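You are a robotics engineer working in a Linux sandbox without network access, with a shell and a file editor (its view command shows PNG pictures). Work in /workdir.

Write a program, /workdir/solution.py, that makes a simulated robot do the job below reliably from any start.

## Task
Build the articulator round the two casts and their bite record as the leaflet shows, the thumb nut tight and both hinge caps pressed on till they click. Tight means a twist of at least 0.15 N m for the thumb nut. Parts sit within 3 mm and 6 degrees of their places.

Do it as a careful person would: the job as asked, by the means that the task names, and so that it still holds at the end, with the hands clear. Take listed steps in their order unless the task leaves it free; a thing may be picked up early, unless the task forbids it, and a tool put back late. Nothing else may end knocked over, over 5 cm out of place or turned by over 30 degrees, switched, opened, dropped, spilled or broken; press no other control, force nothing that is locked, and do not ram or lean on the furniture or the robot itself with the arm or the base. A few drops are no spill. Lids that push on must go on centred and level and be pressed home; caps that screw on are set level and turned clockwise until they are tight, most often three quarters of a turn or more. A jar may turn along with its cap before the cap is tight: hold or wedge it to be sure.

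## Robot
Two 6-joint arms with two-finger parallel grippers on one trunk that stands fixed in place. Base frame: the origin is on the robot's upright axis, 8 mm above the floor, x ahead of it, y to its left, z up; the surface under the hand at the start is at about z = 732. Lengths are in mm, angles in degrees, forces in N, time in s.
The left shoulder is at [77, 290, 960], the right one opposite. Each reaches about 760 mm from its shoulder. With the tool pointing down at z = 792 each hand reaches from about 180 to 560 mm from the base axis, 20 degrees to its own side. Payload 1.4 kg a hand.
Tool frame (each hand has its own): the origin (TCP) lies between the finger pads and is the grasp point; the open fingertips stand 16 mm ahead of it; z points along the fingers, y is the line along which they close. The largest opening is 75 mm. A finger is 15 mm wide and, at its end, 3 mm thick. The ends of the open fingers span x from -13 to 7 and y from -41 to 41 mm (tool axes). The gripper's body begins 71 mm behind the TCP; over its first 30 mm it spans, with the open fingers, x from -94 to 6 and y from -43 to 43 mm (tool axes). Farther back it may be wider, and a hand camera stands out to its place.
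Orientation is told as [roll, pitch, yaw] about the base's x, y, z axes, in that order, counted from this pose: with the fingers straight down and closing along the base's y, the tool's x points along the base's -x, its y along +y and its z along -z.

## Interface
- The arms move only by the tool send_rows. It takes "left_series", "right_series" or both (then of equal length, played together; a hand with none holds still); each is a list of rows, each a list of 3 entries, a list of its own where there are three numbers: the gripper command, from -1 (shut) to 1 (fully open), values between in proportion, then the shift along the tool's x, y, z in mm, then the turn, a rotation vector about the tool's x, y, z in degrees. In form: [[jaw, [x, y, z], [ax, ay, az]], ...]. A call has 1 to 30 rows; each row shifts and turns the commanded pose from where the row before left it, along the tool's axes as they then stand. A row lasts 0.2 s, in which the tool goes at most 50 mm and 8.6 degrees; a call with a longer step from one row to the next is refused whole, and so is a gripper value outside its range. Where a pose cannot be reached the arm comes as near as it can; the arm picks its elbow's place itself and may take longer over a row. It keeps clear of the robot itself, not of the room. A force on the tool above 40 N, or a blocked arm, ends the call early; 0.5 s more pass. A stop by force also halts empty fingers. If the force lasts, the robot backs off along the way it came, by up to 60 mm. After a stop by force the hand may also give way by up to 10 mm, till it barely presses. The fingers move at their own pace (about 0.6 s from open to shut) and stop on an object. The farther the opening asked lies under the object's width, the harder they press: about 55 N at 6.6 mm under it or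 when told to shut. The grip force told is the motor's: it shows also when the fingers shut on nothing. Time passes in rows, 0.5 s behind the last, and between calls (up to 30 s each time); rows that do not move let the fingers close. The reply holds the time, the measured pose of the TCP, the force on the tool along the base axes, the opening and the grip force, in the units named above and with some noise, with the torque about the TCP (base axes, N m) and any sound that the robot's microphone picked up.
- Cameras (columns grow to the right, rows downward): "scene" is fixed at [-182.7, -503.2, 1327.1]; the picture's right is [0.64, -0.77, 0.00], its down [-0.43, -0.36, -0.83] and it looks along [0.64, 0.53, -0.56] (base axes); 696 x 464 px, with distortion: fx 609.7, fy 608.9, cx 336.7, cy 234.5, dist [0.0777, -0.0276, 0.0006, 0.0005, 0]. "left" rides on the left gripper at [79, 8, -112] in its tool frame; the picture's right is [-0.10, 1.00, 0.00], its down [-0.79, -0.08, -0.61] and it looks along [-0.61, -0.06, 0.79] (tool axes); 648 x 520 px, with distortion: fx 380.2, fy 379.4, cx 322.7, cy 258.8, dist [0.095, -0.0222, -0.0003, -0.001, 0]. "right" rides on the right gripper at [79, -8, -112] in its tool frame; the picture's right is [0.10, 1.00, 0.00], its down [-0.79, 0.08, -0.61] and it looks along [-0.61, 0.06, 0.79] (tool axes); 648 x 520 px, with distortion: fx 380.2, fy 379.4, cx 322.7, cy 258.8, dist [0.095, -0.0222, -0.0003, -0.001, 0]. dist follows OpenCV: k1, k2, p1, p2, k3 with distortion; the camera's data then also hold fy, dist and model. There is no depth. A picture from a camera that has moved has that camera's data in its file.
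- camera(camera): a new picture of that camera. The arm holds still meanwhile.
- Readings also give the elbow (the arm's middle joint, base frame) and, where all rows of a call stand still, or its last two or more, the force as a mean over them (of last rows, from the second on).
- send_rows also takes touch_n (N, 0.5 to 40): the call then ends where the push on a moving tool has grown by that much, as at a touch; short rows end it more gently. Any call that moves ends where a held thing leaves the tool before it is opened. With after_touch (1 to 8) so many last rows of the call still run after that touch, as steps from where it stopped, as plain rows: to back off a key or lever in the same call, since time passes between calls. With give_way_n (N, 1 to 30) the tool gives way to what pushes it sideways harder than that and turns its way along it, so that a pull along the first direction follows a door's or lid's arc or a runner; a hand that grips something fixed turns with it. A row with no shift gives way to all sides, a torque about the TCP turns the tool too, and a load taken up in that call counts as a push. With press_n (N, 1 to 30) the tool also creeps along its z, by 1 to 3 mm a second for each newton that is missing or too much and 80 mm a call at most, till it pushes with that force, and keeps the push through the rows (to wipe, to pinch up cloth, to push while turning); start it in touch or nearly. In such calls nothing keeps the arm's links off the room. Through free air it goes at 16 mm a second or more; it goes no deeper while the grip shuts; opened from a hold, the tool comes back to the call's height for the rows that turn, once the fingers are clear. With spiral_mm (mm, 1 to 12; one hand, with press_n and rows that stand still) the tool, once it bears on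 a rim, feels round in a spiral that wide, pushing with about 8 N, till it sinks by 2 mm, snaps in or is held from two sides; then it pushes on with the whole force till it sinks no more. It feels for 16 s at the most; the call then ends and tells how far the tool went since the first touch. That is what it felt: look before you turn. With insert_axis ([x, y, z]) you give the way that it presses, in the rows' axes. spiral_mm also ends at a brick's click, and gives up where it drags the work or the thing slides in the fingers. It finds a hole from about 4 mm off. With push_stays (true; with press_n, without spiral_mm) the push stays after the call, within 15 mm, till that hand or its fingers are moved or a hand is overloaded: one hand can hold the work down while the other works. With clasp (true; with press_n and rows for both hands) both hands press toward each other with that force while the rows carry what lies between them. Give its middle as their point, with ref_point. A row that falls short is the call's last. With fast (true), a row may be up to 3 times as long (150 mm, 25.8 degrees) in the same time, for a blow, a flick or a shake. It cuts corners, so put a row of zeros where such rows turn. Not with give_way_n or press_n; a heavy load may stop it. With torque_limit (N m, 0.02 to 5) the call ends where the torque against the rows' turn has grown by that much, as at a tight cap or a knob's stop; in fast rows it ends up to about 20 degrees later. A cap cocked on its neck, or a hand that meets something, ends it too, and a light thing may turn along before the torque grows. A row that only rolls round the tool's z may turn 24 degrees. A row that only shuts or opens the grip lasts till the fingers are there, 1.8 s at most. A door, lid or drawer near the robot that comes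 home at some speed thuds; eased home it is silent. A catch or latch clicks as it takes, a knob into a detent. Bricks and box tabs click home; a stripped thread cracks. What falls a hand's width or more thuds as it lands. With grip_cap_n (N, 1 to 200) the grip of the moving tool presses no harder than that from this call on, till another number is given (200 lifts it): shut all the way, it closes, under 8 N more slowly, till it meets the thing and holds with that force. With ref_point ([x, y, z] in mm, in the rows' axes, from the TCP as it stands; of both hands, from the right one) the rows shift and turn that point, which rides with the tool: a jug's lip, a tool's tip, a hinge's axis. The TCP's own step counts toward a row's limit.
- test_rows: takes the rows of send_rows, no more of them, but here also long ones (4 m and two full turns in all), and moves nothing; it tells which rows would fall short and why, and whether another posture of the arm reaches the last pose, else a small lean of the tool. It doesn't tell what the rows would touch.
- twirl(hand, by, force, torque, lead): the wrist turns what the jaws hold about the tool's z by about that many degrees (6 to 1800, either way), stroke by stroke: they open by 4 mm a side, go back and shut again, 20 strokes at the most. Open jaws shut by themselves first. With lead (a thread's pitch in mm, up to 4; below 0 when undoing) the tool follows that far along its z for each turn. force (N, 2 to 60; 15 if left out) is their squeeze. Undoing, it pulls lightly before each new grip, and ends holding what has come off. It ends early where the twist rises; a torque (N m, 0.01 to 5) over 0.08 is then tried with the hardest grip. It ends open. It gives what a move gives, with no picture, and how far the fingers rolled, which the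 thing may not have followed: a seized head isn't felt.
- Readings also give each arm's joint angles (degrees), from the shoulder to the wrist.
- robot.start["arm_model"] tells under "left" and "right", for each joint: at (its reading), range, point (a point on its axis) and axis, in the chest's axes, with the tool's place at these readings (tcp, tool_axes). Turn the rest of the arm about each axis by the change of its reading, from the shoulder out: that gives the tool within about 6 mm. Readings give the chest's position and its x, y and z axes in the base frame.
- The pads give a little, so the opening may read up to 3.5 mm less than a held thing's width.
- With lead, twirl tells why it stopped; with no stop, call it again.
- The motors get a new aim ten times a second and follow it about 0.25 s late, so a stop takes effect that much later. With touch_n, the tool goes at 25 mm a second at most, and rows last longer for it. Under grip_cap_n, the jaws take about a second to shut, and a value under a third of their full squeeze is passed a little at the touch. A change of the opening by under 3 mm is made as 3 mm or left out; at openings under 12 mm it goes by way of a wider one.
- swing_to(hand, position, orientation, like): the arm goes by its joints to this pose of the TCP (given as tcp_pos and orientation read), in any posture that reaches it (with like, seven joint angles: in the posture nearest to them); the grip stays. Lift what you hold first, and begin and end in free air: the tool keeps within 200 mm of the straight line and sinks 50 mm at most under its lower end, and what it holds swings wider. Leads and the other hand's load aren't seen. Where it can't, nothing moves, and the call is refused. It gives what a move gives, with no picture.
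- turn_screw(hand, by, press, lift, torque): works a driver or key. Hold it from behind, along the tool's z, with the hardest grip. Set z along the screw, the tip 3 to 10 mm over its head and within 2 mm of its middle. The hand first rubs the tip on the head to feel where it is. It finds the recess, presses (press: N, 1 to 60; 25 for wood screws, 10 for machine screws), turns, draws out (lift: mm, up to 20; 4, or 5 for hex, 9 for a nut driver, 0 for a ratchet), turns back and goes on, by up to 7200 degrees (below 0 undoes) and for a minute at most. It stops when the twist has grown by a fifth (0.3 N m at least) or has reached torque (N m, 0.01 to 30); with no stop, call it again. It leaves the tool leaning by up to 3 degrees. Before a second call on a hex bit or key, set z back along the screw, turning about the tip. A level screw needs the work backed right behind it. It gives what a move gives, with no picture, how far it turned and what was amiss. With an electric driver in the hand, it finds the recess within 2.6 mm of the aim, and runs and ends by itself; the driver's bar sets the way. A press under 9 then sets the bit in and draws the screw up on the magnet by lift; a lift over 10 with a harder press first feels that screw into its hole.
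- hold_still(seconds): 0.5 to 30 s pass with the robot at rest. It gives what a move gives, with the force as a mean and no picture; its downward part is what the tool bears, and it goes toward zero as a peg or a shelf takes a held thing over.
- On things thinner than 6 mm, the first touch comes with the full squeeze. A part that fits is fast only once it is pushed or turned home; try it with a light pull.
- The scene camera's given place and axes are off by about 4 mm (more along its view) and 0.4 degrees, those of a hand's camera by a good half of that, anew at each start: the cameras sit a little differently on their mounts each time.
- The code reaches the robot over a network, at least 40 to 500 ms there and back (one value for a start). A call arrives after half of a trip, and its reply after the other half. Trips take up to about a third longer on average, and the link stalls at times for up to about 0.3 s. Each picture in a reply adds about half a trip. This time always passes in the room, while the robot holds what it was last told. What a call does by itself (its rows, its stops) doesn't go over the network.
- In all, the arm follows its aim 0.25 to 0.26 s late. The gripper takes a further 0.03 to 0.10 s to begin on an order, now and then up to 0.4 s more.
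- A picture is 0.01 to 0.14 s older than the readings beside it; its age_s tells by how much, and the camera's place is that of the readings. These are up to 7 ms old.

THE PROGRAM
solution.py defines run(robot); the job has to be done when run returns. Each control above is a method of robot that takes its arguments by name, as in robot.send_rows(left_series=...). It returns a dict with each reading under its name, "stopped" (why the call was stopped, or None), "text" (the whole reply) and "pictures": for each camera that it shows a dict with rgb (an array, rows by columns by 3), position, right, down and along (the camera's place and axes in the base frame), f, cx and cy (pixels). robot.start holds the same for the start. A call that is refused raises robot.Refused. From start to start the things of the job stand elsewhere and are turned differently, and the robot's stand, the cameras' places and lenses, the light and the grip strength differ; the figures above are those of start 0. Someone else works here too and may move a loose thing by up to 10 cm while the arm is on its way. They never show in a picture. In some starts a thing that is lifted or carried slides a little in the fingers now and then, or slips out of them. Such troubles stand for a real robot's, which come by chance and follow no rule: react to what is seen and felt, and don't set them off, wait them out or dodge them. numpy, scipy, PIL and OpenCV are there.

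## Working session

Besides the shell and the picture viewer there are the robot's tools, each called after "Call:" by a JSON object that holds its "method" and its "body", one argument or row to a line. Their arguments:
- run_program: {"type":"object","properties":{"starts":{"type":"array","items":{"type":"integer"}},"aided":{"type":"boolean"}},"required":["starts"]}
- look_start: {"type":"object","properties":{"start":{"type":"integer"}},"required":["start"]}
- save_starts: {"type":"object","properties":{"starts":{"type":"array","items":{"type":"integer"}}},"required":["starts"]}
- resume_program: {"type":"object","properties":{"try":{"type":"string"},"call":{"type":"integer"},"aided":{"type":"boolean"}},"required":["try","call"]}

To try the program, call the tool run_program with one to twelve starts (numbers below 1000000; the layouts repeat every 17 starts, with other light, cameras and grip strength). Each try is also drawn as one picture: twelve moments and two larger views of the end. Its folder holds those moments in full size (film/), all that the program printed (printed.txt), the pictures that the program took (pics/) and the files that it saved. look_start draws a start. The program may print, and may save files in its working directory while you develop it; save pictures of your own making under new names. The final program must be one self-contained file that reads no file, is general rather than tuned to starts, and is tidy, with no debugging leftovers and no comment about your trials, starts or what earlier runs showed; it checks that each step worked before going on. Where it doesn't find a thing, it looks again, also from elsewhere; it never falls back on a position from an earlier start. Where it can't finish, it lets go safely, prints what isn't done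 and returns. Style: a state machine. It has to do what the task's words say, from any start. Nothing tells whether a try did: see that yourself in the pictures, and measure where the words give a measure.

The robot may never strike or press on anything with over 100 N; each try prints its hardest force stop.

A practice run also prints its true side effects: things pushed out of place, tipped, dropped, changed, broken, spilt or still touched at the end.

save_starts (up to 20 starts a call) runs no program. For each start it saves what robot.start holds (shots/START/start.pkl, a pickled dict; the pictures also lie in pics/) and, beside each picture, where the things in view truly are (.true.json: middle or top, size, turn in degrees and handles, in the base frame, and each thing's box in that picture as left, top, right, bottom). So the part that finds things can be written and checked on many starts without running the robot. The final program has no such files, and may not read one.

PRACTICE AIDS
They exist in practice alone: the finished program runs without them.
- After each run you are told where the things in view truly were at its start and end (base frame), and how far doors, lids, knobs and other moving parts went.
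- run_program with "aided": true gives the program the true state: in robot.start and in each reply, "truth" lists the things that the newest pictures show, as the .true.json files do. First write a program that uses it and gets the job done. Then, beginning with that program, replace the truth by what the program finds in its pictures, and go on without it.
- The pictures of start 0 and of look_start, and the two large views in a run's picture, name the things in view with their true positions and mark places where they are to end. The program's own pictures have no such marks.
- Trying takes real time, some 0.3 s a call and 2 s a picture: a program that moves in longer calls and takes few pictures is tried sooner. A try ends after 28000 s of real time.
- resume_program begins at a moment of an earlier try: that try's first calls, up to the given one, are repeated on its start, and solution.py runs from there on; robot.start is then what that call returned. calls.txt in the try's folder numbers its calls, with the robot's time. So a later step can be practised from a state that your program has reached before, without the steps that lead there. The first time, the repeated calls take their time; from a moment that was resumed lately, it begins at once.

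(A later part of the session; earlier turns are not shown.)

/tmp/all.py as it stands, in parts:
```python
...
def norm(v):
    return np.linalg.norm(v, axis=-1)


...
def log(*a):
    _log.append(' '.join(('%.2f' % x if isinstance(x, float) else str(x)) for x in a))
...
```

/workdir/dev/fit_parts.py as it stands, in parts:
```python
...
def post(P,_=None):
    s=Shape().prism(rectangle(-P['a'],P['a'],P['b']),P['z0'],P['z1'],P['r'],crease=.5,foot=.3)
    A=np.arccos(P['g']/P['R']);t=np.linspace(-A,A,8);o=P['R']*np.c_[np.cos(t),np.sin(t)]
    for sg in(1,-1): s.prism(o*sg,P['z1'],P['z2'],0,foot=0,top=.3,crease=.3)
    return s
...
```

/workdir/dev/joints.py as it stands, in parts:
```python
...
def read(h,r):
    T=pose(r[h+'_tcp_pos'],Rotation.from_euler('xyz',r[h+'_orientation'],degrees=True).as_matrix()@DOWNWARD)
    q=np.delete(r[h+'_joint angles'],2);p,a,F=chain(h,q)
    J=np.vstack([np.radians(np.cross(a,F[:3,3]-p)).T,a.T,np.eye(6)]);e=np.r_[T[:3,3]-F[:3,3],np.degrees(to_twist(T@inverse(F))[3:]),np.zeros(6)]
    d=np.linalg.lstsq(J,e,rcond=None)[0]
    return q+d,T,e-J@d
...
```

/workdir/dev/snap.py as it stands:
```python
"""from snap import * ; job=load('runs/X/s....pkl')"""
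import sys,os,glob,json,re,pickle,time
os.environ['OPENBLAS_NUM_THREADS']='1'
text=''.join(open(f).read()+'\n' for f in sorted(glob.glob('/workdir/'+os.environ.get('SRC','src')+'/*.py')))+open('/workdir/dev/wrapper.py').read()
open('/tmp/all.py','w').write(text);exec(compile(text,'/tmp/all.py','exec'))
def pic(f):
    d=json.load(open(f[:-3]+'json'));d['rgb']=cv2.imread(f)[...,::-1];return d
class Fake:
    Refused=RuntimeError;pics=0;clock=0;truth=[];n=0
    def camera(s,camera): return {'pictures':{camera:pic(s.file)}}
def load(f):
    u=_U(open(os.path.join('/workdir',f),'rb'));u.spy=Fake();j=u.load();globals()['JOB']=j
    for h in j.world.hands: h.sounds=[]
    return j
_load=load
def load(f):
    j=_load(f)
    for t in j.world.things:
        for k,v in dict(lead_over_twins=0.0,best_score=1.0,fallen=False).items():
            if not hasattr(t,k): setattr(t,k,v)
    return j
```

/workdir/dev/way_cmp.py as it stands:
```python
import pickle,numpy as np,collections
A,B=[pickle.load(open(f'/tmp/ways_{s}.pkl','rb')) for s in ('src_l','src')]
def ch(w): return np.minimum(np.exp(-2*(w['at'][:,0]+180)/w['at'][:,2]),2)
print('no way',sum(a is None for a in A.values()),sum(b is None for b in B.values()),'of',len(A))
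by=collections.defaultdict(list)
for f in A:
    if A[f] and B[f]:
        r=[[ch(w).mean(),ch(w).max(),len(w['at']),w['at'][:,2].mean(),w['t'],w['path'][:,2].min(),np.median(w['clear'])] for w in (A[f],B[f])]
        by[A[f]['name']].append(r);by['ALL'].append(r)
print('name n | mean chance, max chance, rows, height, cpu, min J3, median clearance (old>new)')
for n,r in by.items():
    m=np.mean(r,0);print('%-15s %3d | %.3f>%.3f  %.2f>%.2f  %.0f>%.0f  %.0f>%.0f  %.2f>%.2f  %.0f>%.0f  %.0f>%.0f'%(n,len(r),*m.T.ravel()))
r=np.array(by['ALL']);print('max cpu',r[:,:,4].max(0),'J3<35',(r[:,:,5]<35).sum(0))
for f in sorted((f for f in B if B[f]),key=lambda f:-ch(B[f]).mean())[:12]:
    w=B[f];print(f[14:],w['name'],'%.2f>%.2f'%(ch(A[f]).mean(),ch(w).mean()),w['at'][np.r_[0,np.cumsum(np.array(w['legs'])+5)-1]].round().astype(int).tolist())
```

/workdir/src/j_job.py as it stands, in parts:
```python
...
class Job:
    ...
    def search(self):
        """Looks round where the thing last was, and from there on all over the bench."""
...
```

```bash
cd /workdir; python3 - <<'EOF'
import glob,re,numpy as np
ys=[]
for f in sorted(glob.glob('/workdir/runs/0[345]*/log.txt')):
    for m in re.finditer(r'^VERIFY (left|right) post(.*?)(?=^[A-Z])',open(f).read(),re.M|re.S):
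        e=re.search(r'seat error \[(.*)\]',m.group(2));n=m.group(2).count('look #')
        if not e: print(f[14:-8],m.group(1),'setback');continue
        v=np.array(e.group(1).split(),float)
        if np.abs(v[:2]).max()<10: ys.append((abs((v[5]+90)%180-90),n,f[14:-8],np.hypot(*v[3:5]).round(1),np.linalg.norm(v[:3]).round(1)))
print(len(ys),np.percentile([y[0] for y in ys],[50,90,99]).round(1));print([(round(float(a),1),b,c) for a,b,c,*_ in sorted(ys)[-6:]]);print([y[1:3] for y in ys if y[1]>1])
EOF
awk '$4=="camera"{n++; if(n>125) printf "#%s ",$1}' runs/052_start4002/calls.txt; echo; ls runs/052_start4002/pics/*.png | sed 's#.*/##' | sort -n | awk 'NR>128{printf "%s ",$1}' | sed 's/.png//g; s/_left/l/g; s/_right/r/g'
```

```text
042_start1015 left setback
046_start54 right setback
046_start61 right setback
103 [0.4 1.1 2.1]
[(1.8, 1, '051_start3005'), (1.9, 3, '037_start47'), (1.9, 3, '043_start52'), (2.0, 3, '043_start58'), (2.2, 1, '050_start3005'), (2.4, 1, '030_start30')]
[(3, '030_start16'), (3, '037_start47'), (3, '043_start52'), (3, '043_start55'), (3, '043_start58'), (3, '044_start49')]
#556 #570 #573 #575 #577 #591 #594 #608 #612 #614 #616 #631 #634 #648 #651 #654 #659 #661 #667 #671 #673 #685 #687 #689 #691 #693 #695 #697 #700 #703 #705 #708 #712 #715 #719 #723 #725 #727 #731 #735 #742 #745 #747 #750 #754 #761 #763 #766 #768 #770 #772 #775 #777 #782 #785 #789 #793 #795 #803 #806 #812 #815 #822 #827 #830 #844 #847 #852 #865 #869 #872 #877 #881 #884 #900 #902 #905 #910 #927 #933 #937 #942 #946 #948 #986 #989 #992 #994 #998 #1000 
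612l 627l 630l 632l 634l 648l 651l 666l 670l 672l 674l 689l 693l 707l 710l 713l 718r 720r 726r 731r 733r 745r 747r 749r 751r 753r 755r 757r 760r 763r 765r 768r 773l 776l 780l 784l 786l 788l 792l 796l 803l 806l 809l 812l 816l 823l 825l 828r 830r 832r 834r 837l 840l 845r 848r 852r 856r 858r 866r 869r 876l 879l 886l 891l 894l 908l 911l 917l 930l 934r 937r 942r 946r 949r 966r 968r 971r 976l 993l 999r 1003r 1009r 1013r 1015r 1053r 1056r 1059r 1062r 1066l 1068l 
```

```bash
cd /workdir && python3 - <<'EOF'
import cv2,numpy as np
ims=[]
for n in '733_right 745_right 757_right 760_right 776_left 786_left 803_left 816_left 834_right 858_right 869_right 876_left'.split():
    im=cv2.imread(f'/workdir/runs/052_start4002/pics/{n}.png')[::-1,::-1][150:,120:540].copy()
    cv2.putText(im,n,(5,25),0,0.8,(0,255,255),2);ims.append(im)
cv2.imwrite('/tmp/m.png',np.vstack([np.hstack(ims[i:i+4]) for i in (0,4,8)]))
EOF
```

```text
(no output)
```

View /tmp/m.png

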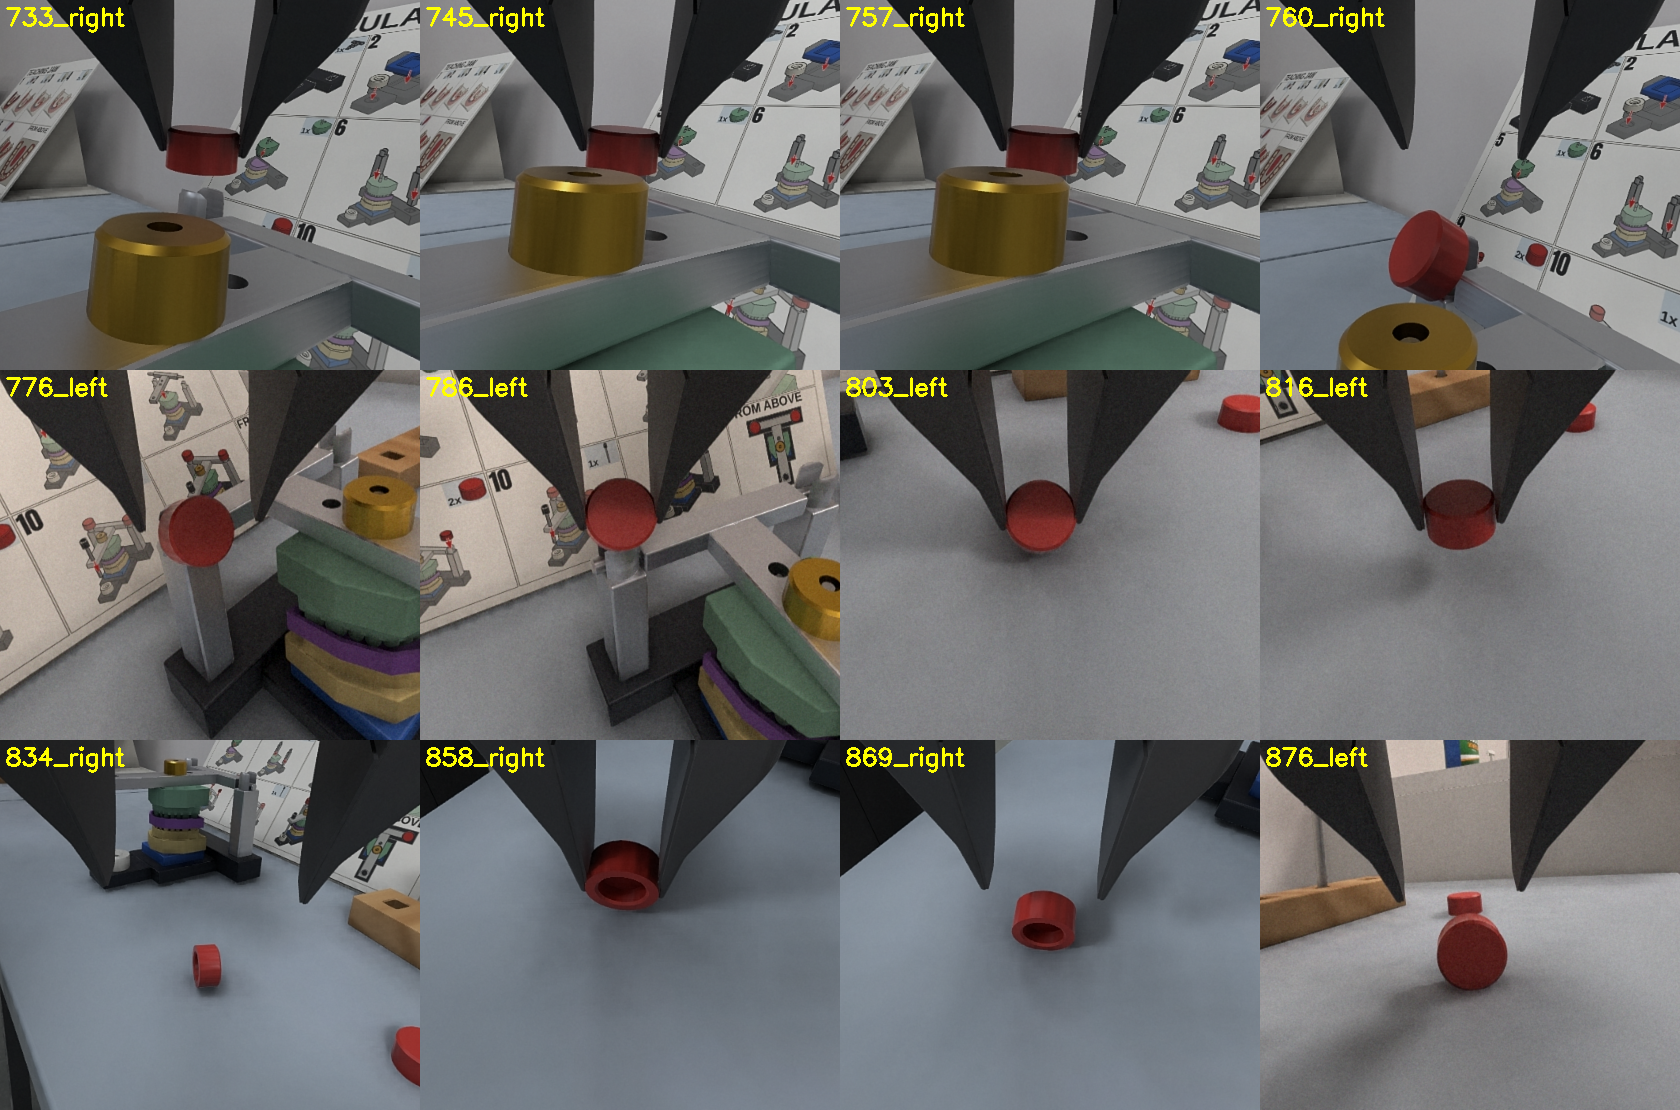

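```bash
cd /workdir; ls; ls src bak; wc -l src/* solution.py
```

```text
bak
dev
ex5
pics
runs
shots
solution.py
src
start0
bak:
solution_final_k.py
solution_final_l.py
src_a
src_b
src_c
src_d
src_e
src_f
src_g
src_h
src_i
src_j
src_k
src_l

src:
a_geometry.py
b_shape.py
c_parts.py
d_view.py
e_kinematics.py
f_belief.py
g_hand.py
h_world.py
hh_hunt.py
i_planner.py
j_job.py
   118 src/a_geometry.py
   154 src/b_shape.py
   211 src/c_parts.py
   247 src/d_view.py
    67 src/e_kinematics.py
   124 src/f_belief.py
   191 src/g_hand.py
   428 src/h_world.py
   116 src/hh_hunt.py
   409 src/i_planner.py
   654 src/j_job.py
  2690 solution.py
  5409 total
```

```bash
cd /workdir; cp -r src bak/src_m; cat src/j_job.py | head -340
```

```text
# ---------------------------------------------------------------------------
# The job: each state does one thing, checks it, and names the state to follow
# ---------------------------------------------------------------------------

VIEWPOINTS = ((330, 90, 1005, 0, 15), (380, 60, 1010, 0, 28), (290, 80, 990, 0, 0), (290, 300, 990, 0, 0),
              (370, 290, 1030, 0, 27), (400, 370, 1030, 20, 20))
SWINGS = (0, -15, 15, -28)                          # degrees by which the viewpoints are turned, survey by survey
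NEAR, FAR = (150, 210), (270, 220, 170)             # mm between the fingers and what the camera looks at
PECKS = ((0, 0), (0, 0), (0.9, 0), (-0.9, 0), (0, 0.9), (0, -0.9),
         (0, 0), (1.2, 1.2), (-1.2, -1.2), (-1.2, 1.2), (1.2, -1.2))
DIP = np.array([0, 0.45, 0, 0, 0, 0])
WITH_PLAY = (LOWER_CAST, RECORD, UPPER_CAST, ARM, NUT, CAP)
WELL_SEATED, JUST_SEATED = (2.2, 4.0), (3.0, 6.0)   # mm and degrees
MOST_REPEATS, MOST_SETBACKS, MOST_VISITS = 5, 10, 60
MOST_TURNS, MOST_RETIGHTENINGS = 10, 3
BEARING_DOWN, DRAWING = 8.0, 4.0                    # N
BINDING, TIGHT = 0.17, 0.42                         # N m as read, of which about 0.1 is the joints' friction


def viewpoints(side, swing):
    return [pose((x, side * y, z), rot("z", side * (yaw + swing)) @ rot("y", -tilt) @ DOWNWARD)
            for x, y, z, yaw, tilt in VIEWPOINTS]


class Job:
    def __init__(self, robot):
        self.robot, self.world = robot, World(robot)
        self.hand = self.world.left
        self.part = self.move = self.touch = self.stroke = None
        self.retightenings = 0
        self.visits, self.setbacks, self.silent_presses = (collections.Counter() for _ in range(3))

    def run(self):
        state, trail = self.prepare, collections.deque(maxlen=2 * MOST_REPEATS + 1)
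        while state:
            trail.append((state.__name__, self.part))
            self.visits[trail[-1]] += 1
            if self.visits[trail[-1]] > MOST_VISITS:
                print(f"{state.__name__}: tried too often")
                state = self.finish
            try:
                self.listen()
                if state in (self.lift, self.bring) and trail.count(trail[-1]) > MOST_REPEATS:
                    raise Setback("it gets no further")
                state = state()
            except (Setback, self.robot.Refused) as trouble:
                print(f"{state.__name__}, {self.part.name if self.part else 'bench'}: {trouble}")
                self.setbacks[self.part] += 1
                if state in (self.approach, self.grip, self.insert):
                    self.part.mishaps[self.move.hand, self.move.grip, self.move.tilt] += 1.5
                state = self.recover if self.setbacks[self.part] <= MOST_SETBACKS + 3 else self.finish

    # What is at hand

    @property
    def due(self):
        return next((part for part in self.world.parts if not part.done), None)

    @property
    def held(self):
        return self.part if self.part and self.part.parent is self.hand.tool else None

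    @property
    def emptied(self):
        return self.held and self.hand.gap < self.move.grip.width / 3

    @property
    def target(self):
        if self.move.stopover:
            return self.move.stopover[0].placed @ self.move.stopover[1]
        return self.world.seat_of(self.part)

    @property
    def mouth(self):
        return self.mouth_of(self.move.stopover[0] if self.move.stopover else self.world.frame)

    @property
    def lead(self):
        return apply(self.part.rest, self.part.kind.lead)

    @property
    def lead_in_view(self):
        _, down, along = apply(inverse(self.hand.camera.rest), self.lead)
        return abs(down) < 0.58 * along

    @property
    def height(self):
        return self.height_over(self.target)

    @property
    def skew(self):
        """How far the upper cast is turned against the arm."""
        return wrap(yaw_of(self.world.named["upper cast"].placed) - yaw_of(self.world.named["arm"].placed))

    @property
    def askew(self):
        return abs(self.skew) > 2.8 and self.retightenings < MOST_RETIGHTENINGS

    def mouth_of(self, holder):
        return {self.world.bench: 0, self.world.stand: 25}.get(holder, self.part.kind.mouth)

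    def height_over(self, place):
        return apply(self.part.placed - place, self.part.kind.lead)[2]

    def holding_at(self, height, aside=(0, 0)):
        return shifted(self.target, (*aside, height)) @ inverse(self.part.rest)

    def listen(self):
        """A cap clicks as it goes home, and pops as it comes off."""
        caps = [part for part in self.world.parts if part.kind is CAP]
        while self.hand.sounds:
            clicked = self.hand.sounds.pop(0) != "pop"
            if self.part in caps:
                self.part.fastened = clicked
                print(f"the {self.part.name} has {'clicked' if clicked else 'come off'}")
            elif not clicked:
                for cap in caps:
                    cap.fastened = False

    def accept(self):
        part = self.part
        limits = WELL_SEATED if self.setbacks[part] < 2 else JUST_SEATED
        part.set_on = part.parent is self.world.frame and (part.fastened or part.sits(self.world.seat_of(part), limits))
        return part.set_on

    # Movements

    def travel(self, hand, joints):
        hand.synchronise()
        if not hand.is_at(joints):
            held = self.held if hand is self.hand else None
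            for leg in Room(self.world, hand, [held], other_joints=hand.other.joints).way(joints, held):
                hand.follow(leg)

    def go_to(self, tool):
        self.travel(self.hand, self.hand.joints_for(tool))

    def take_over(self, hand, opening):
        self.travel(hand.other, PARKED)
        self.hand = hand
        if hand.opening != opening:
            hand.set_jaws(opening)

    def rise(self, by):
        hand, tool = self.hand, self.hand.tool.placed
        goal = withdrawn(tool, by) if hand.opening else shifted(tool, by * UP)
        hand.follow(hand.line(hand.joints, within_range(hand.joints_for(goal)), 6))

    def watch(self, complaint):
        """Complains unless the part shows where it should be, or something stands in front of it."""
        sight = self.world.look(self.hand)
        if self.part not in (*sight.confirmed, *sight.screened) or self.emptied:
            raise Setback(complaint)
        return sight

    def look_round(self, point, distances=NEAR):
        for hand in (self.hand, self.hand.other):
            for tool in Room(self.world, hand).vantages(point, distances):
                self.take_over(hand, WIDE_OPEN)
                self.go_to(tool)
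                yield self.world.look(hand)

    def look_from_aside(self):
        """Only the free hand's camera shows well how the held part lies along the other camera's line of sight."""
        other, lead, sights = self.hand.other, apply(self.part.placed, self.part.kind.lead), []
        self.world.belief.loosen(self.part, self.part.possible(in_fingers(self.part.rest, SLIDING / 50)), 1.0)
        with contextlib.suppress(Setback):
            for tool in Room(self.world, other, other_joints=self.hand.joints).vantages(lead, NEAR):
                self.travel(other, other.joints_for(tool))
                sights.append(self.world.look(other))
        self.travel(other, PARKED)
        return sights

    def track_down(self, sights):
        """Where the sights seem to show the part fallen, looks closer; tells whether it is there."""
        world, part = self.world, self.part
        placed = Hunt(world, part, sights).find()
        if placed is not None:
            placed = Hunt(world, part, sights + list(self.look_round(apply(placed, part.shape.middle)))).confirm(placed)
        if placed is not None and not part.found:
            world.settle(part, placed)
        return part.found

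    def touch_down(self):
        """Sets the shut fingers' tips on the part; gives the point of them that bears."""
        def tips(above):
            return touching(touch.attitude, self.part.middle + touch.spot + above * UP)

        touch, hand, tip = self.touch, self.touch.hand, fingertip(self.touch.attitude)
        self.take_over(hand, HALF_OPEN)
        self.go_to(tips(16))
        self.watch("it is not under the fingers")
        hand.set_jaws(0, 30)
        hand.settle(tips(5), tip, slack=1.5)
        for above in (1, -1.5):
            hand.creep(tips(above), tip, free=False)
        return tip

    def lift_off(self):
        self.hand.relax()
        self.rise(20)
        self.hand.set_jaws(HALF_OPEN)

    def take_hold(self):
        """From now on the part rides with the tool; the fingers have squared and centred it."""
        part, move, tool = self.part, self.move, self.hand.tool
        missed = to_twist(inverse(tool.placed @ pose(PAD)) @ part.placed @ move.pick @ pose(PAD))
        rest = pose(PAD) @ from_twist(missed * [1, 0, 1, 0, 1, 0]) @ pose(-PAD) @ inverse(move.place)
        move.origin = part.parent, part.rest @ move.pick @ inverse(move.place)
        part.attach(tool, rest, in_fingers(rest, spread([0.6, 0.4, 0.5], [0.7, 1.5, 0.8])))

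    def give_up_hold(self):
        parent = self.move.stopover[0] if self.move.stopover else self.world.frame
        self.part.attach(parent, inverse(parent.placed) @ self.part.placed, spread([0.6, 0.6, 1.0], 1.2))
        self.part.lie_flat()

    def set_down(self):
        """Lowers the held part onto whatever lies under it."""
        room, skin = Room(self.world, self.hand, [self.part]), apply(self.part.placed, self.part.shape.skin)
        drop = next((drop for drop in range(0, 400, 2) if room.distances(skin - drop * UP).min() < 1), 0)
        self.hand.synchronise()
        self.hand.glide(shifted(self.hand.tool.placed, -drop * UP), free=False)

    def align(self, gate, aside):
        """Poises the part so that a dip of the shoulder alone takes it through the height gate."""
        def poised():
            return hand.tool_at(hand.joints_for(self.holding_at(gate, aside)) - DIP)

        hand = self.hand
        for _ in range(3):
            off = hand.missing(poised(), self.lead)
            hand.settle(poised(), self.lead, 1 if norm(off[:3]) < 6 else 3)
            if norm(off[:3]) < 6 and norm(off[3:]) < np.radians(2):
                return
            self.watch("it is not seen in the fingers")

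    def lower(self, gate, aside):
        """Goes down in steps, the smallest where the part may meet something, and pushes only where it stops."""
        push, goal, lowest = 0.0, gate - 1, self.height
        while push < 6 and self.height > -4 and not self.part.fastened:
            self.hand.creep(self.holding_at(goal, aside), self.lead, -push * UP, free=False)
            self.listen()
            push, lowest = push + 2.5 if lowest - self.height < 1 else 0, min(lowest, self.height)
            goal = self.height - (5 if self.part.kind.proud + 2 < self.height < self.mouth - 4 else 2.5)
        self.hand.relax()
        self.world.jostle()

    def centre(self, watched, offset=np.eye(4)):
        """Eases what the fingers hold, with more force where it sticks, till the watched parts lie about their places."""
        hand, force = self.hand, NO_FORCE
        for clear in (1, 1.2, 2, 2.5, 3, 3):
            shifts, turns, _ = zip(*(part.misfit(self.world.frame.placed @ offset @ part.seat) for part in watched))
            shift, middle = np.mean(shifts, 0), np.mean([part.middle for part in watched], 0)
            if norm(shift[:2]) < 1 and abs(turns[0]) < min(2, 100 / watched[0].shape.radius):
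                break
            lift = np.clip(clear - shift[2], 0, 2)
            goal = pose(middle - shift * [1, 1, 0] + lift * UP, rot("z", -turns[0])) @ pose(-middle) @ hand.tool.placed
            hand.creep(goal, PAD, force, free=False)
            if not self.held:
                force = np.clip(force + hand.missing(goal, PAD)[:3] * [0.7, 0.7, 0], -5, 5)
                hand.relax()
            self.world.jostle(0.3)
            self.world.look(hand)

    # States: finding and fetching

    def prepare(self):
        for hand in self.world.hands:
            self.travel(hand, PARKED)
            for opening in (WIDE_OPEN / 2, WIDE_OPEN):
                hand.set_jaws(opening)
                self.world.study_fingers(hand)
        return self.survey

    def survey(self):
        """Both hands look over the bench; only a good fit of the frame shows that a hand's errors have been learnt."""
        def look_from(hand, tools):
            for tool in tools:
                self.take_over(hand, WIDE_OPEN)
                self.go_to(tool)
                best[hand] = max(best[hand], world.look(hand).confirmed.get(world.frame, 0))

        world, tried, best = self.world, self.visits["survey", None], collections.Counter()
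        for hand in world.hands:
            look_from(hand, viewpoints(SIDE[hand.name], SWINGS[(tried - 1) % len(SWINGS)]))
        if world.site is None:
            print("the frame is nowhere to be seen")
            return self.start_afresh if tried < 2 * len(SWINGS) else self.finish
        for hand in world.hands:
            if best[hand] < SURE_FIT:
                look_from(hand, Room(world, hand).vantages(world.frame.middle, FAR))
        world.site = world.frame.placed
        return self.start_afresh if min(best.values()) < SURE_FIT and tried < 3 else self.choose

    def start_afresh(self):
        self.world = World(self.robot)
        self.hand, reply = self.world.left, self.robot.hold_still(seconds=0.5)
        for hand in self.world.hands:
            hand.take(reply)
        return self.prepare

    def choose(self):
        """A part that is missing is sought at once, and again when its turn has come."""
        world = self.world
        missing = (thing for thing in (world.frame, *world.parts) if not thing.found)
        self.part = next((thing for thing in missing if thing is world.frame or not self.visits["search", thing]), self.due)
        if self.part is None:
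            return self.inspect
        if not self.part.found:
            return self.search
        if not self.part.set_on:
            return self.look_ahead
        return self.reach_nut if self.part.kind is NUT else self.press

    def look_ahead(self):
        """A loose part that the growing articulator would wall in is put aside beforehand."""
        world = self.world
        for i, part in enumerate(world.parts):
            if part.found and part.parent is world.bench and part is not self.part:
                later = Planner(world, part, to_come=world.parts[:i])
                if cheapest(later.picks) > 12:
                    picks = Planner(world, part).picks
                    self.move = cheapest(picks) < cheapest(later.picks) - 6 and later.next_move(picks)
                    if self.move:
                        self.part = part
                        return self.approach
        return self.plan

    def plan(self):
        self.move = Planner(self.world, self.part).next_move()
        return self.approach if self.move else self.make_room

    def make_room(self):
        """No grasp serves: the part is drawn to where one does, or else a part that is in the way is put aside."""
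        world, part = self.world, self.part
        self.touch = Planner(world, part).drag()
        if self.touch:
            return self.draw
        loose = [other for other in world.parts if other.found and not other.set_on and other is not part]
        nearest = sorted(loose, key=lambda other: norm(other.middle - part.middle))[:3]
```

```bash
cd /workdir; sed -n 341,660p src/j_job.py
```

```text
        for others in (others for count in (1, 2, 3) for others in itertools.combinations(nearest, count)):
            without = Planner(world, part, others)
            if without.picks or without.drag():
                planner = Planner(world, others[0])
                self.move = planner.picks and planner.next_move(planner.picks)
                if self.move:
                    self.part = others[0]
                    return self.approach
        raise Setback("no grasp takes it to its seat")

    def draw(self):
        part, tip = self.part, self.touch_down()
        hand, start = self.hand, self.hand.tool.placed
        hand.lean([hand.joints], DRAWING, tip)
        goal = hand.joints_for(shifted(hand.tool.placed, self.touch.shift))
        hand.follow(hand.line(hand.joints, goal, 4), -DRAWING * UP, tip, free=False)
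        drawn = shifted(part.placed, apply(hand.tool.placed - start, tip) * [1, 1, 0])
        part.rest = inverse(part.parent.placed) @ drawn
        part.unsettle()
        self.lift_off()
        self.watch("it did not follow the fingers")
        return self.choose

    def approach(self):
        part, move = self.part, self.move
        self.take_over(move.hand, move.grip.opening)
        planned = part.placed
        self.go_to(withdrawn(planned @ move.pick, hover(part.shape, planned, planned @ move.pick)))
        self.watch("it is no longer there")
        change = to_twist(inverse(planned @ move.pick) @ part.placed @ move.pick)
        return self.choose if norm(change[:3]) > 6 or norm(change[3:]) > np.radians(8) else self.grip

    def grip(self):
        part, move, hand = self.part, self.move, self.hand
        clear = hover(part.shape, part.placed, part.placed @ move.pick)
        hand.settle(withdrawn(part.placed @ move.pick, clear - 2), slack=4)
        hand.glide(withdrawn(part.placed @ move.pick, 5), 6)
        self.watch("it is not between the fingers")
        if norm(hand.missing(part.placed @ move.pick, PAD)[[0, 1, 5]] * [1, 1, 30]) > 12:
            raise Setback("it has moved")
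        hand.settle(part.placed @ move.pick, slack=1.2)
        if norm(hand.missing(part.placed @ move.pick, PAD)[:3]) > 4:
            raise Setback("the fingers do not get round it")
        hand.set_jaws(0, part.kind.squeeze)
        if not -5 < hand.gap - move.grip.width < 4:
            raise Setback(f"the fingers closed to {hand.gap} mm")
        self.take_hold()
        return self.lift

    def lift(self):
        holder, rest = self.move.origin
        self.rise(np.clip(self.mouth_of(holder) + 25 - self.height_over(holder.placed @ rest), 10, 120))
        self.watch("it did not come up with the fingers")
        return self.carry if self.height_over(holder.placed @ rest) > self.mouth_of(holder) + 12 else self.lift

    def carry(self):
        part, move = self.part, self.move
        slide = to_twist(pose(-PAD) @ part.rest @ move.place @ pose(PAD))
        if norm(slide * [1, 1, 1, 40, 40, 40]) > 5:
            if Room(self.world, self.hand, [part]).cost(self.holding_at(0), self.mouth + 15, move.grip.opening) > 14:
                return self.turn_back
        return self.bring

    def turn_back(self):
        """The part is put down to be gripped anew."""
        self.move.stopover = Planner(self.world, self.part).resting_place(self.move)
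        return self.bring

    def bring(self):
        self.go_to(self.holding_at(self.mouth + 15))
        assured = self.watch("it is not seen in the fingers").shows_articulator or self.move.stopover
        if not assured and not any(sight.shows_articulator for sight in self.look_from_aside()):
            self.world.frame.found = False
            raise Setback("the frame is not where it was")
        goal = self.holding_at(self.mouth + 15)
        near = norm(self.hand.missing(goal, self.lead) * [1, 1, 1, 80, 80, 80]) < 12
        return self.insert if near or self.hand.is_at(self.hand.joints_for(goal)) else self.carry

    # States: fitting

    def insert(self):
        gate = self.mouth
        for tried, aside in enumerate(PECKS):
            if (tried or not self.lead_in_view) and not any(aside):
                self.look_from_aside()
            self.align(gate, aside)
            self.lower(gate, aside)
            self.watch("it is not seen in the fingers")
            if self.height < self.part.kind.proud:
                return self.release if self.move.stopover or self.part.fastened else self.true_up
            gate = min(self.height, self.mouth)
        raise Setback("it does not go in")

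    def true_up(self):
        if self.part.kind in WITH_PLAY:
            self.centre([self.part])
        return self.release

    def release(self):
        self.give_up_hold()
        self.hand.set_jaws(self.move.grip.opening)
        self.rise(hover(self.part.shape, self.part.placed, self.hand.tool.placed))
        return self.verify

    def verify(self):
        part = self.part
        self.world.jostle(0.5)
        if part in self.world.look(self.hand).confirmed and (self.move.stopover or self.accept()):
            return self.choose
        self.world.belief.loosen(part, part.possible(PLAY), 1.0)
        if not sum(part in sight.confirmed for sight in itertools.islice(self.look_round(part.middle), 2)):
            raise Setback("it is not where it was put")
        if not (self.move.stopover or self.accept()):
            raise Setback("it does not sit right")
        return self.choose

    # States: fastening

    def reach_nut(self):
        self.stroke = stroke = Planner(self.world, self.part).stroke()
        self.take_over(stroke.hand, stroke.opening)
        self.go_to(stroke.tool(self.part.middle + 24 * UP, stroke.halfway))
        self.watch("it is not on the stud")
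        self.hand.glide(stroke.tool(self.part.middle + 4 * UP, stroke.halfway))
        return self.grip_nut

    def grip_nut(self):
        nut, hand, stroke = self.part, self.hand, self.stroke
        yaw = stroke.halfway if nut.fastened else stroke.first - 2 * STROKE_STEP
        hand.follow(stroke.arc(nut.middle + 2 * UP, yaw))
        self.world.jostle()
        self.world.belief.loosen(nut, spread([0, 0, 0.6], 0), 1.0)
        self.watch("it is not on the stud")
        hand.settle(stroke.tool(nut.middle + 1.0 * UP, yaw), slack=2)
        hand.set_jaws(0, nut.kind.squeeze / (2 if nut.fastened else 1))
        if not -4 < hand.gap - nut.kind.grips[0].width < 4:
            raise Setback(f"the fingers closed to {hand.gap} mm")
        if not nut.fastened:
            return self.straighten_cast
        return self.slacken if self.askew else self.centre_arm

    def straighten_cast(self):
        """As long as nothing bears down on it, the upper cast turns along with the nut."""
        stroke = self.stroke
        middle = stroke.middle
        for lift in (1, 2, 3):
            self.world.jostle(0.5)
            self.world.look(self.hand)
            if -0.5 < self.skew < 3:
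                break
            self.hand.follow(stroke.arc(middle + lift * UP, stroke.yaw + 1.3 * (1.5 - self.skew)), free=False)
        return self.tighten

    def tighten(self):
        """Turns on step by step, reading the twist, till the stroke ends or the nut stands against the full twist."""
        nut, hand, stroke = self.part, self.hand, self.stroke
        path = np.array([hand.joints] + stroke.drawn_arc(self.world.place_of(nut)))
        ways = np.tanh((path[np.minimum(np.arange(len(path)) + 8, len(path) - 1)] - np.roll(path, 1, 0)) / 0.02)
        at, twist, wary, firm = 0, 0.0, 0, 0
        hand.lean([hand.joints], BEARING_DOWN)
        while at < len(path) - 1 and not nut.fastened:
            steps = (8, 16, 24) if not wary else (4,) if twist < TIGHT else (1,)
            stops = np.unique(np.minimum(at + np.array(steps), len(path) - 1))
            hand.squeeze = 60 if wary else nut.kind.squeeze
            hand.lean(path[stops] + hand.friction_at(path[at]) * ways[stops], BEARING_DOWN, twist=max(twist - 0.1, 0))
            at, twist = stops[-1], hand.reading("torque")[2]
            wary = 4 if twist > BINDING else max(wary - 1, 0)
            firm = firm + (3 if twist > TIGHT else 1) if twist > TIGHT - 0.07 else 0
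            nut.fastened = firm >= 6
        hand.relax()
        if not nut.fastened:
            return self.open_nut
        print(f"the {nut.name} stands against a twist of {twist:.2f} N m")
        return self.centre_arm

    def open_nut(self):
        self.hand.set_jaws(self.stroke.opening)
        self.stroke.turned += max(self.stroke.first - self.stroke.yaw, 90)
        if self.stroke.turned > MOST_TURNS * 360 and not self.part.fastened:
            self.part.set_on = False
            raise Setback("it does not get tight")
        return self.grip_nut

    def slacken(self):
        """Undoes the nut just enough for the upper cast to come free of the arm."""
        stroke = self.stroke
        self.part.fastened = False
        self.retightenings += 1
        self.hand.squeeze = 60
        self.hand.follow(stroke.arc(stroke.middle + 0.5 * UP, stroke.yaw + 36), free=False)
        self.world.jostle()
        return self.straighten_cast

    def centre_arm(self):
        """The tight nut is a handle for the arm and the upper cast, whose teeth can also push the bite record back."""
        record, *top = (self.world.named[name] for name in ("bite record", "arm", "upper cast"))
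        self.world.jostle(0.5)
        self.world.look(self.hand)
        if self.askew:
            return self.open_nut
        for overshoot in (1.5, 2.3, 3.1):
            stray = max(apply(record.rest - record.seat, [(0, 0, 0), (-22, 0, 0)])[:, :2], key=norm)
            if norm(stray) > 1.6:
                x, y = -overshoot * unit(stray)
                self.centre(top, upright(x, 1.15 * y, 0, -y))
        self.centre(top, upright(0, 0, 0, -self.skew / 6))
        self.hand.set_jaws(self.stroke.opening)
        self.rise(24)
        self.world.jostle()
        self.watch("it is not on the stud")
        return self.choose

    def press(self):
        """Presses the cap with the shut fingers' tips, harder and harder till it clicks."""
        self.touch = min(Planner(self.world, self.part).touches(np.zeros(3)), key=lambda touch: touch.cost, default=None)
        if not self.touch:
            raise Setback("neither hand gets at it")
        tip = self.touch_down()
        for force in range(6, 36, 4):
            self.hand.lean([self.hand.joints], force, tip)
            self.listen()
            if self.part.fastened:
                break
        self.lift_off()
        return self.check_cap

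    def check_cap(self):
        """A cap that gives no click when pressed again, but stands no higher than its seat, has clicked unheard."""
        cap = self.part
        self.world.jostle(0.5)
        self.world.belief.loosen(cap, spread([0, 0, 1.5], 0), 1.0)
        self.watch("it is not on its post")
        self.silent_presses[cap] += not cap.fastened
        if not cap.fastened and self.silent_presses[cap] % 2 == 0:
            cap.fastened = cap.set_on = cap.misfit(self.world.seat_of(cap))[0][2] < 1.3
        if not cap.fastened:
            raise Setback("it did not click")
        return self.choose

    def inspect(self):
        world = self.world
        world.jostle()
        for _ in self.look_round(apply(world.frame.placed, (9, 0, 70))):
            pass
        movable = [part for part in world.parts if part.kind in (RECORD, UPPER_CAST, ARM, NUT, CAP, PIN)]
        if self.visits["inspect", None] > 3 or all(part.sits(world.place_of(part), WELL_SEATED) for part in movable):
            return self.finish
        self.part = world.named["thumb nut"]
        return self.reach_nut

    # States: setbacks and the end

    def recover(self):
        part, hand, world = self.part, self.hand, self.world
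        hand.synchronise()
        if self.held and not self.emptied:
            self.rise(np.clip(self.mouth + 15 - self.height, 10, 100))
            world.belief.loosen(part, part.possible(SLID), 1.0)
            world.look(hand)
            return self.carry if self.setbacks[part] % 2 and world.frame.found else self.turn_back
        if self.held:
            part.attach(world.bench, inverse(world.bench.placed) @ part.placed, ANYWHERE)
            part.found, part.fallen = False, True
        if hand.opening == 0:
            hand.set_jaws(hand.gap + SPARE_OPENING)
        self.rise(30)
        return self.look_again if self.setbacks[part] <= MOST_SETBACKS else self.finish

    def look_again(self):
        """A part that does not show where it should be has been moved; after more than one setback it may have toppled."""
        part = self.part
        if part in self.world.parts and part.parent:
            suspect = part.loose and self.setbacks[part] > 1
            part.unsettle()
            scores = (sight.confirmed.get(part, 0) for sight in self.look_round(part.middle))
            if not (part.found and any(score > (SURE_FIT if suspect else GOOD_FIT) for score in scores)):
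                part.found = part.set_on = part.fastened = False
                part.fallen |= suspect
        return self.choose

    def search(self):
        """Looks round where the thing last was, and from there on all over the bench."""
        world, sought = self.world, self.part
        last = np.r_[(sought if sought.parent else world.frame).middle[:2], world.bench.placed[2, 3]]
        spots = apply(world.site, list(itertools.product((-110, 60, 230), range(-420, 421, 168), [0])))
        for spot in (last, *spots[np.argsort(norm(spots - last))]):
            sights = list(itertools.takewhile(lambda _: not sought.found, self.look_round(spot, FAR)))
            if sought.found or (sought.parent and sought is not world.frame and self.track_down(sights)):
                return self.choose
        print(f"the {sought.name} is nowhere to be seen")
        return self.choose if self.visits["search", sought] < 3 else self.finish

    def finish(self):
        with contextlib.suppress(Setback, self.robot.Refused):
            if self.held:
                self.set_down()
        for hand in (self.hand, self.hand.other):
            try:
                if hand.opening == 0:
                    hand.set_jaws(hand.gap + SPARE_OPENING)
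                self.travel(hand, PARKED)
            except (Setback, self.robot.Refused) as trouble:
                print(f"the {hand.name} hand is not clear: {trouble}")
        for part in self.world.parts:
            if not part.set_on:
                print(f"not done: the {part.name} is not fitted")
            elif not part.done:
                print(f"not done: the {part.name} is not fastened")
            elif not part.sits(self.world.place_of(part), JUST_SEATED):
                print(f"not done: the {part.name} sits off its place")


def run(robot):
    Job(robot).run()
```

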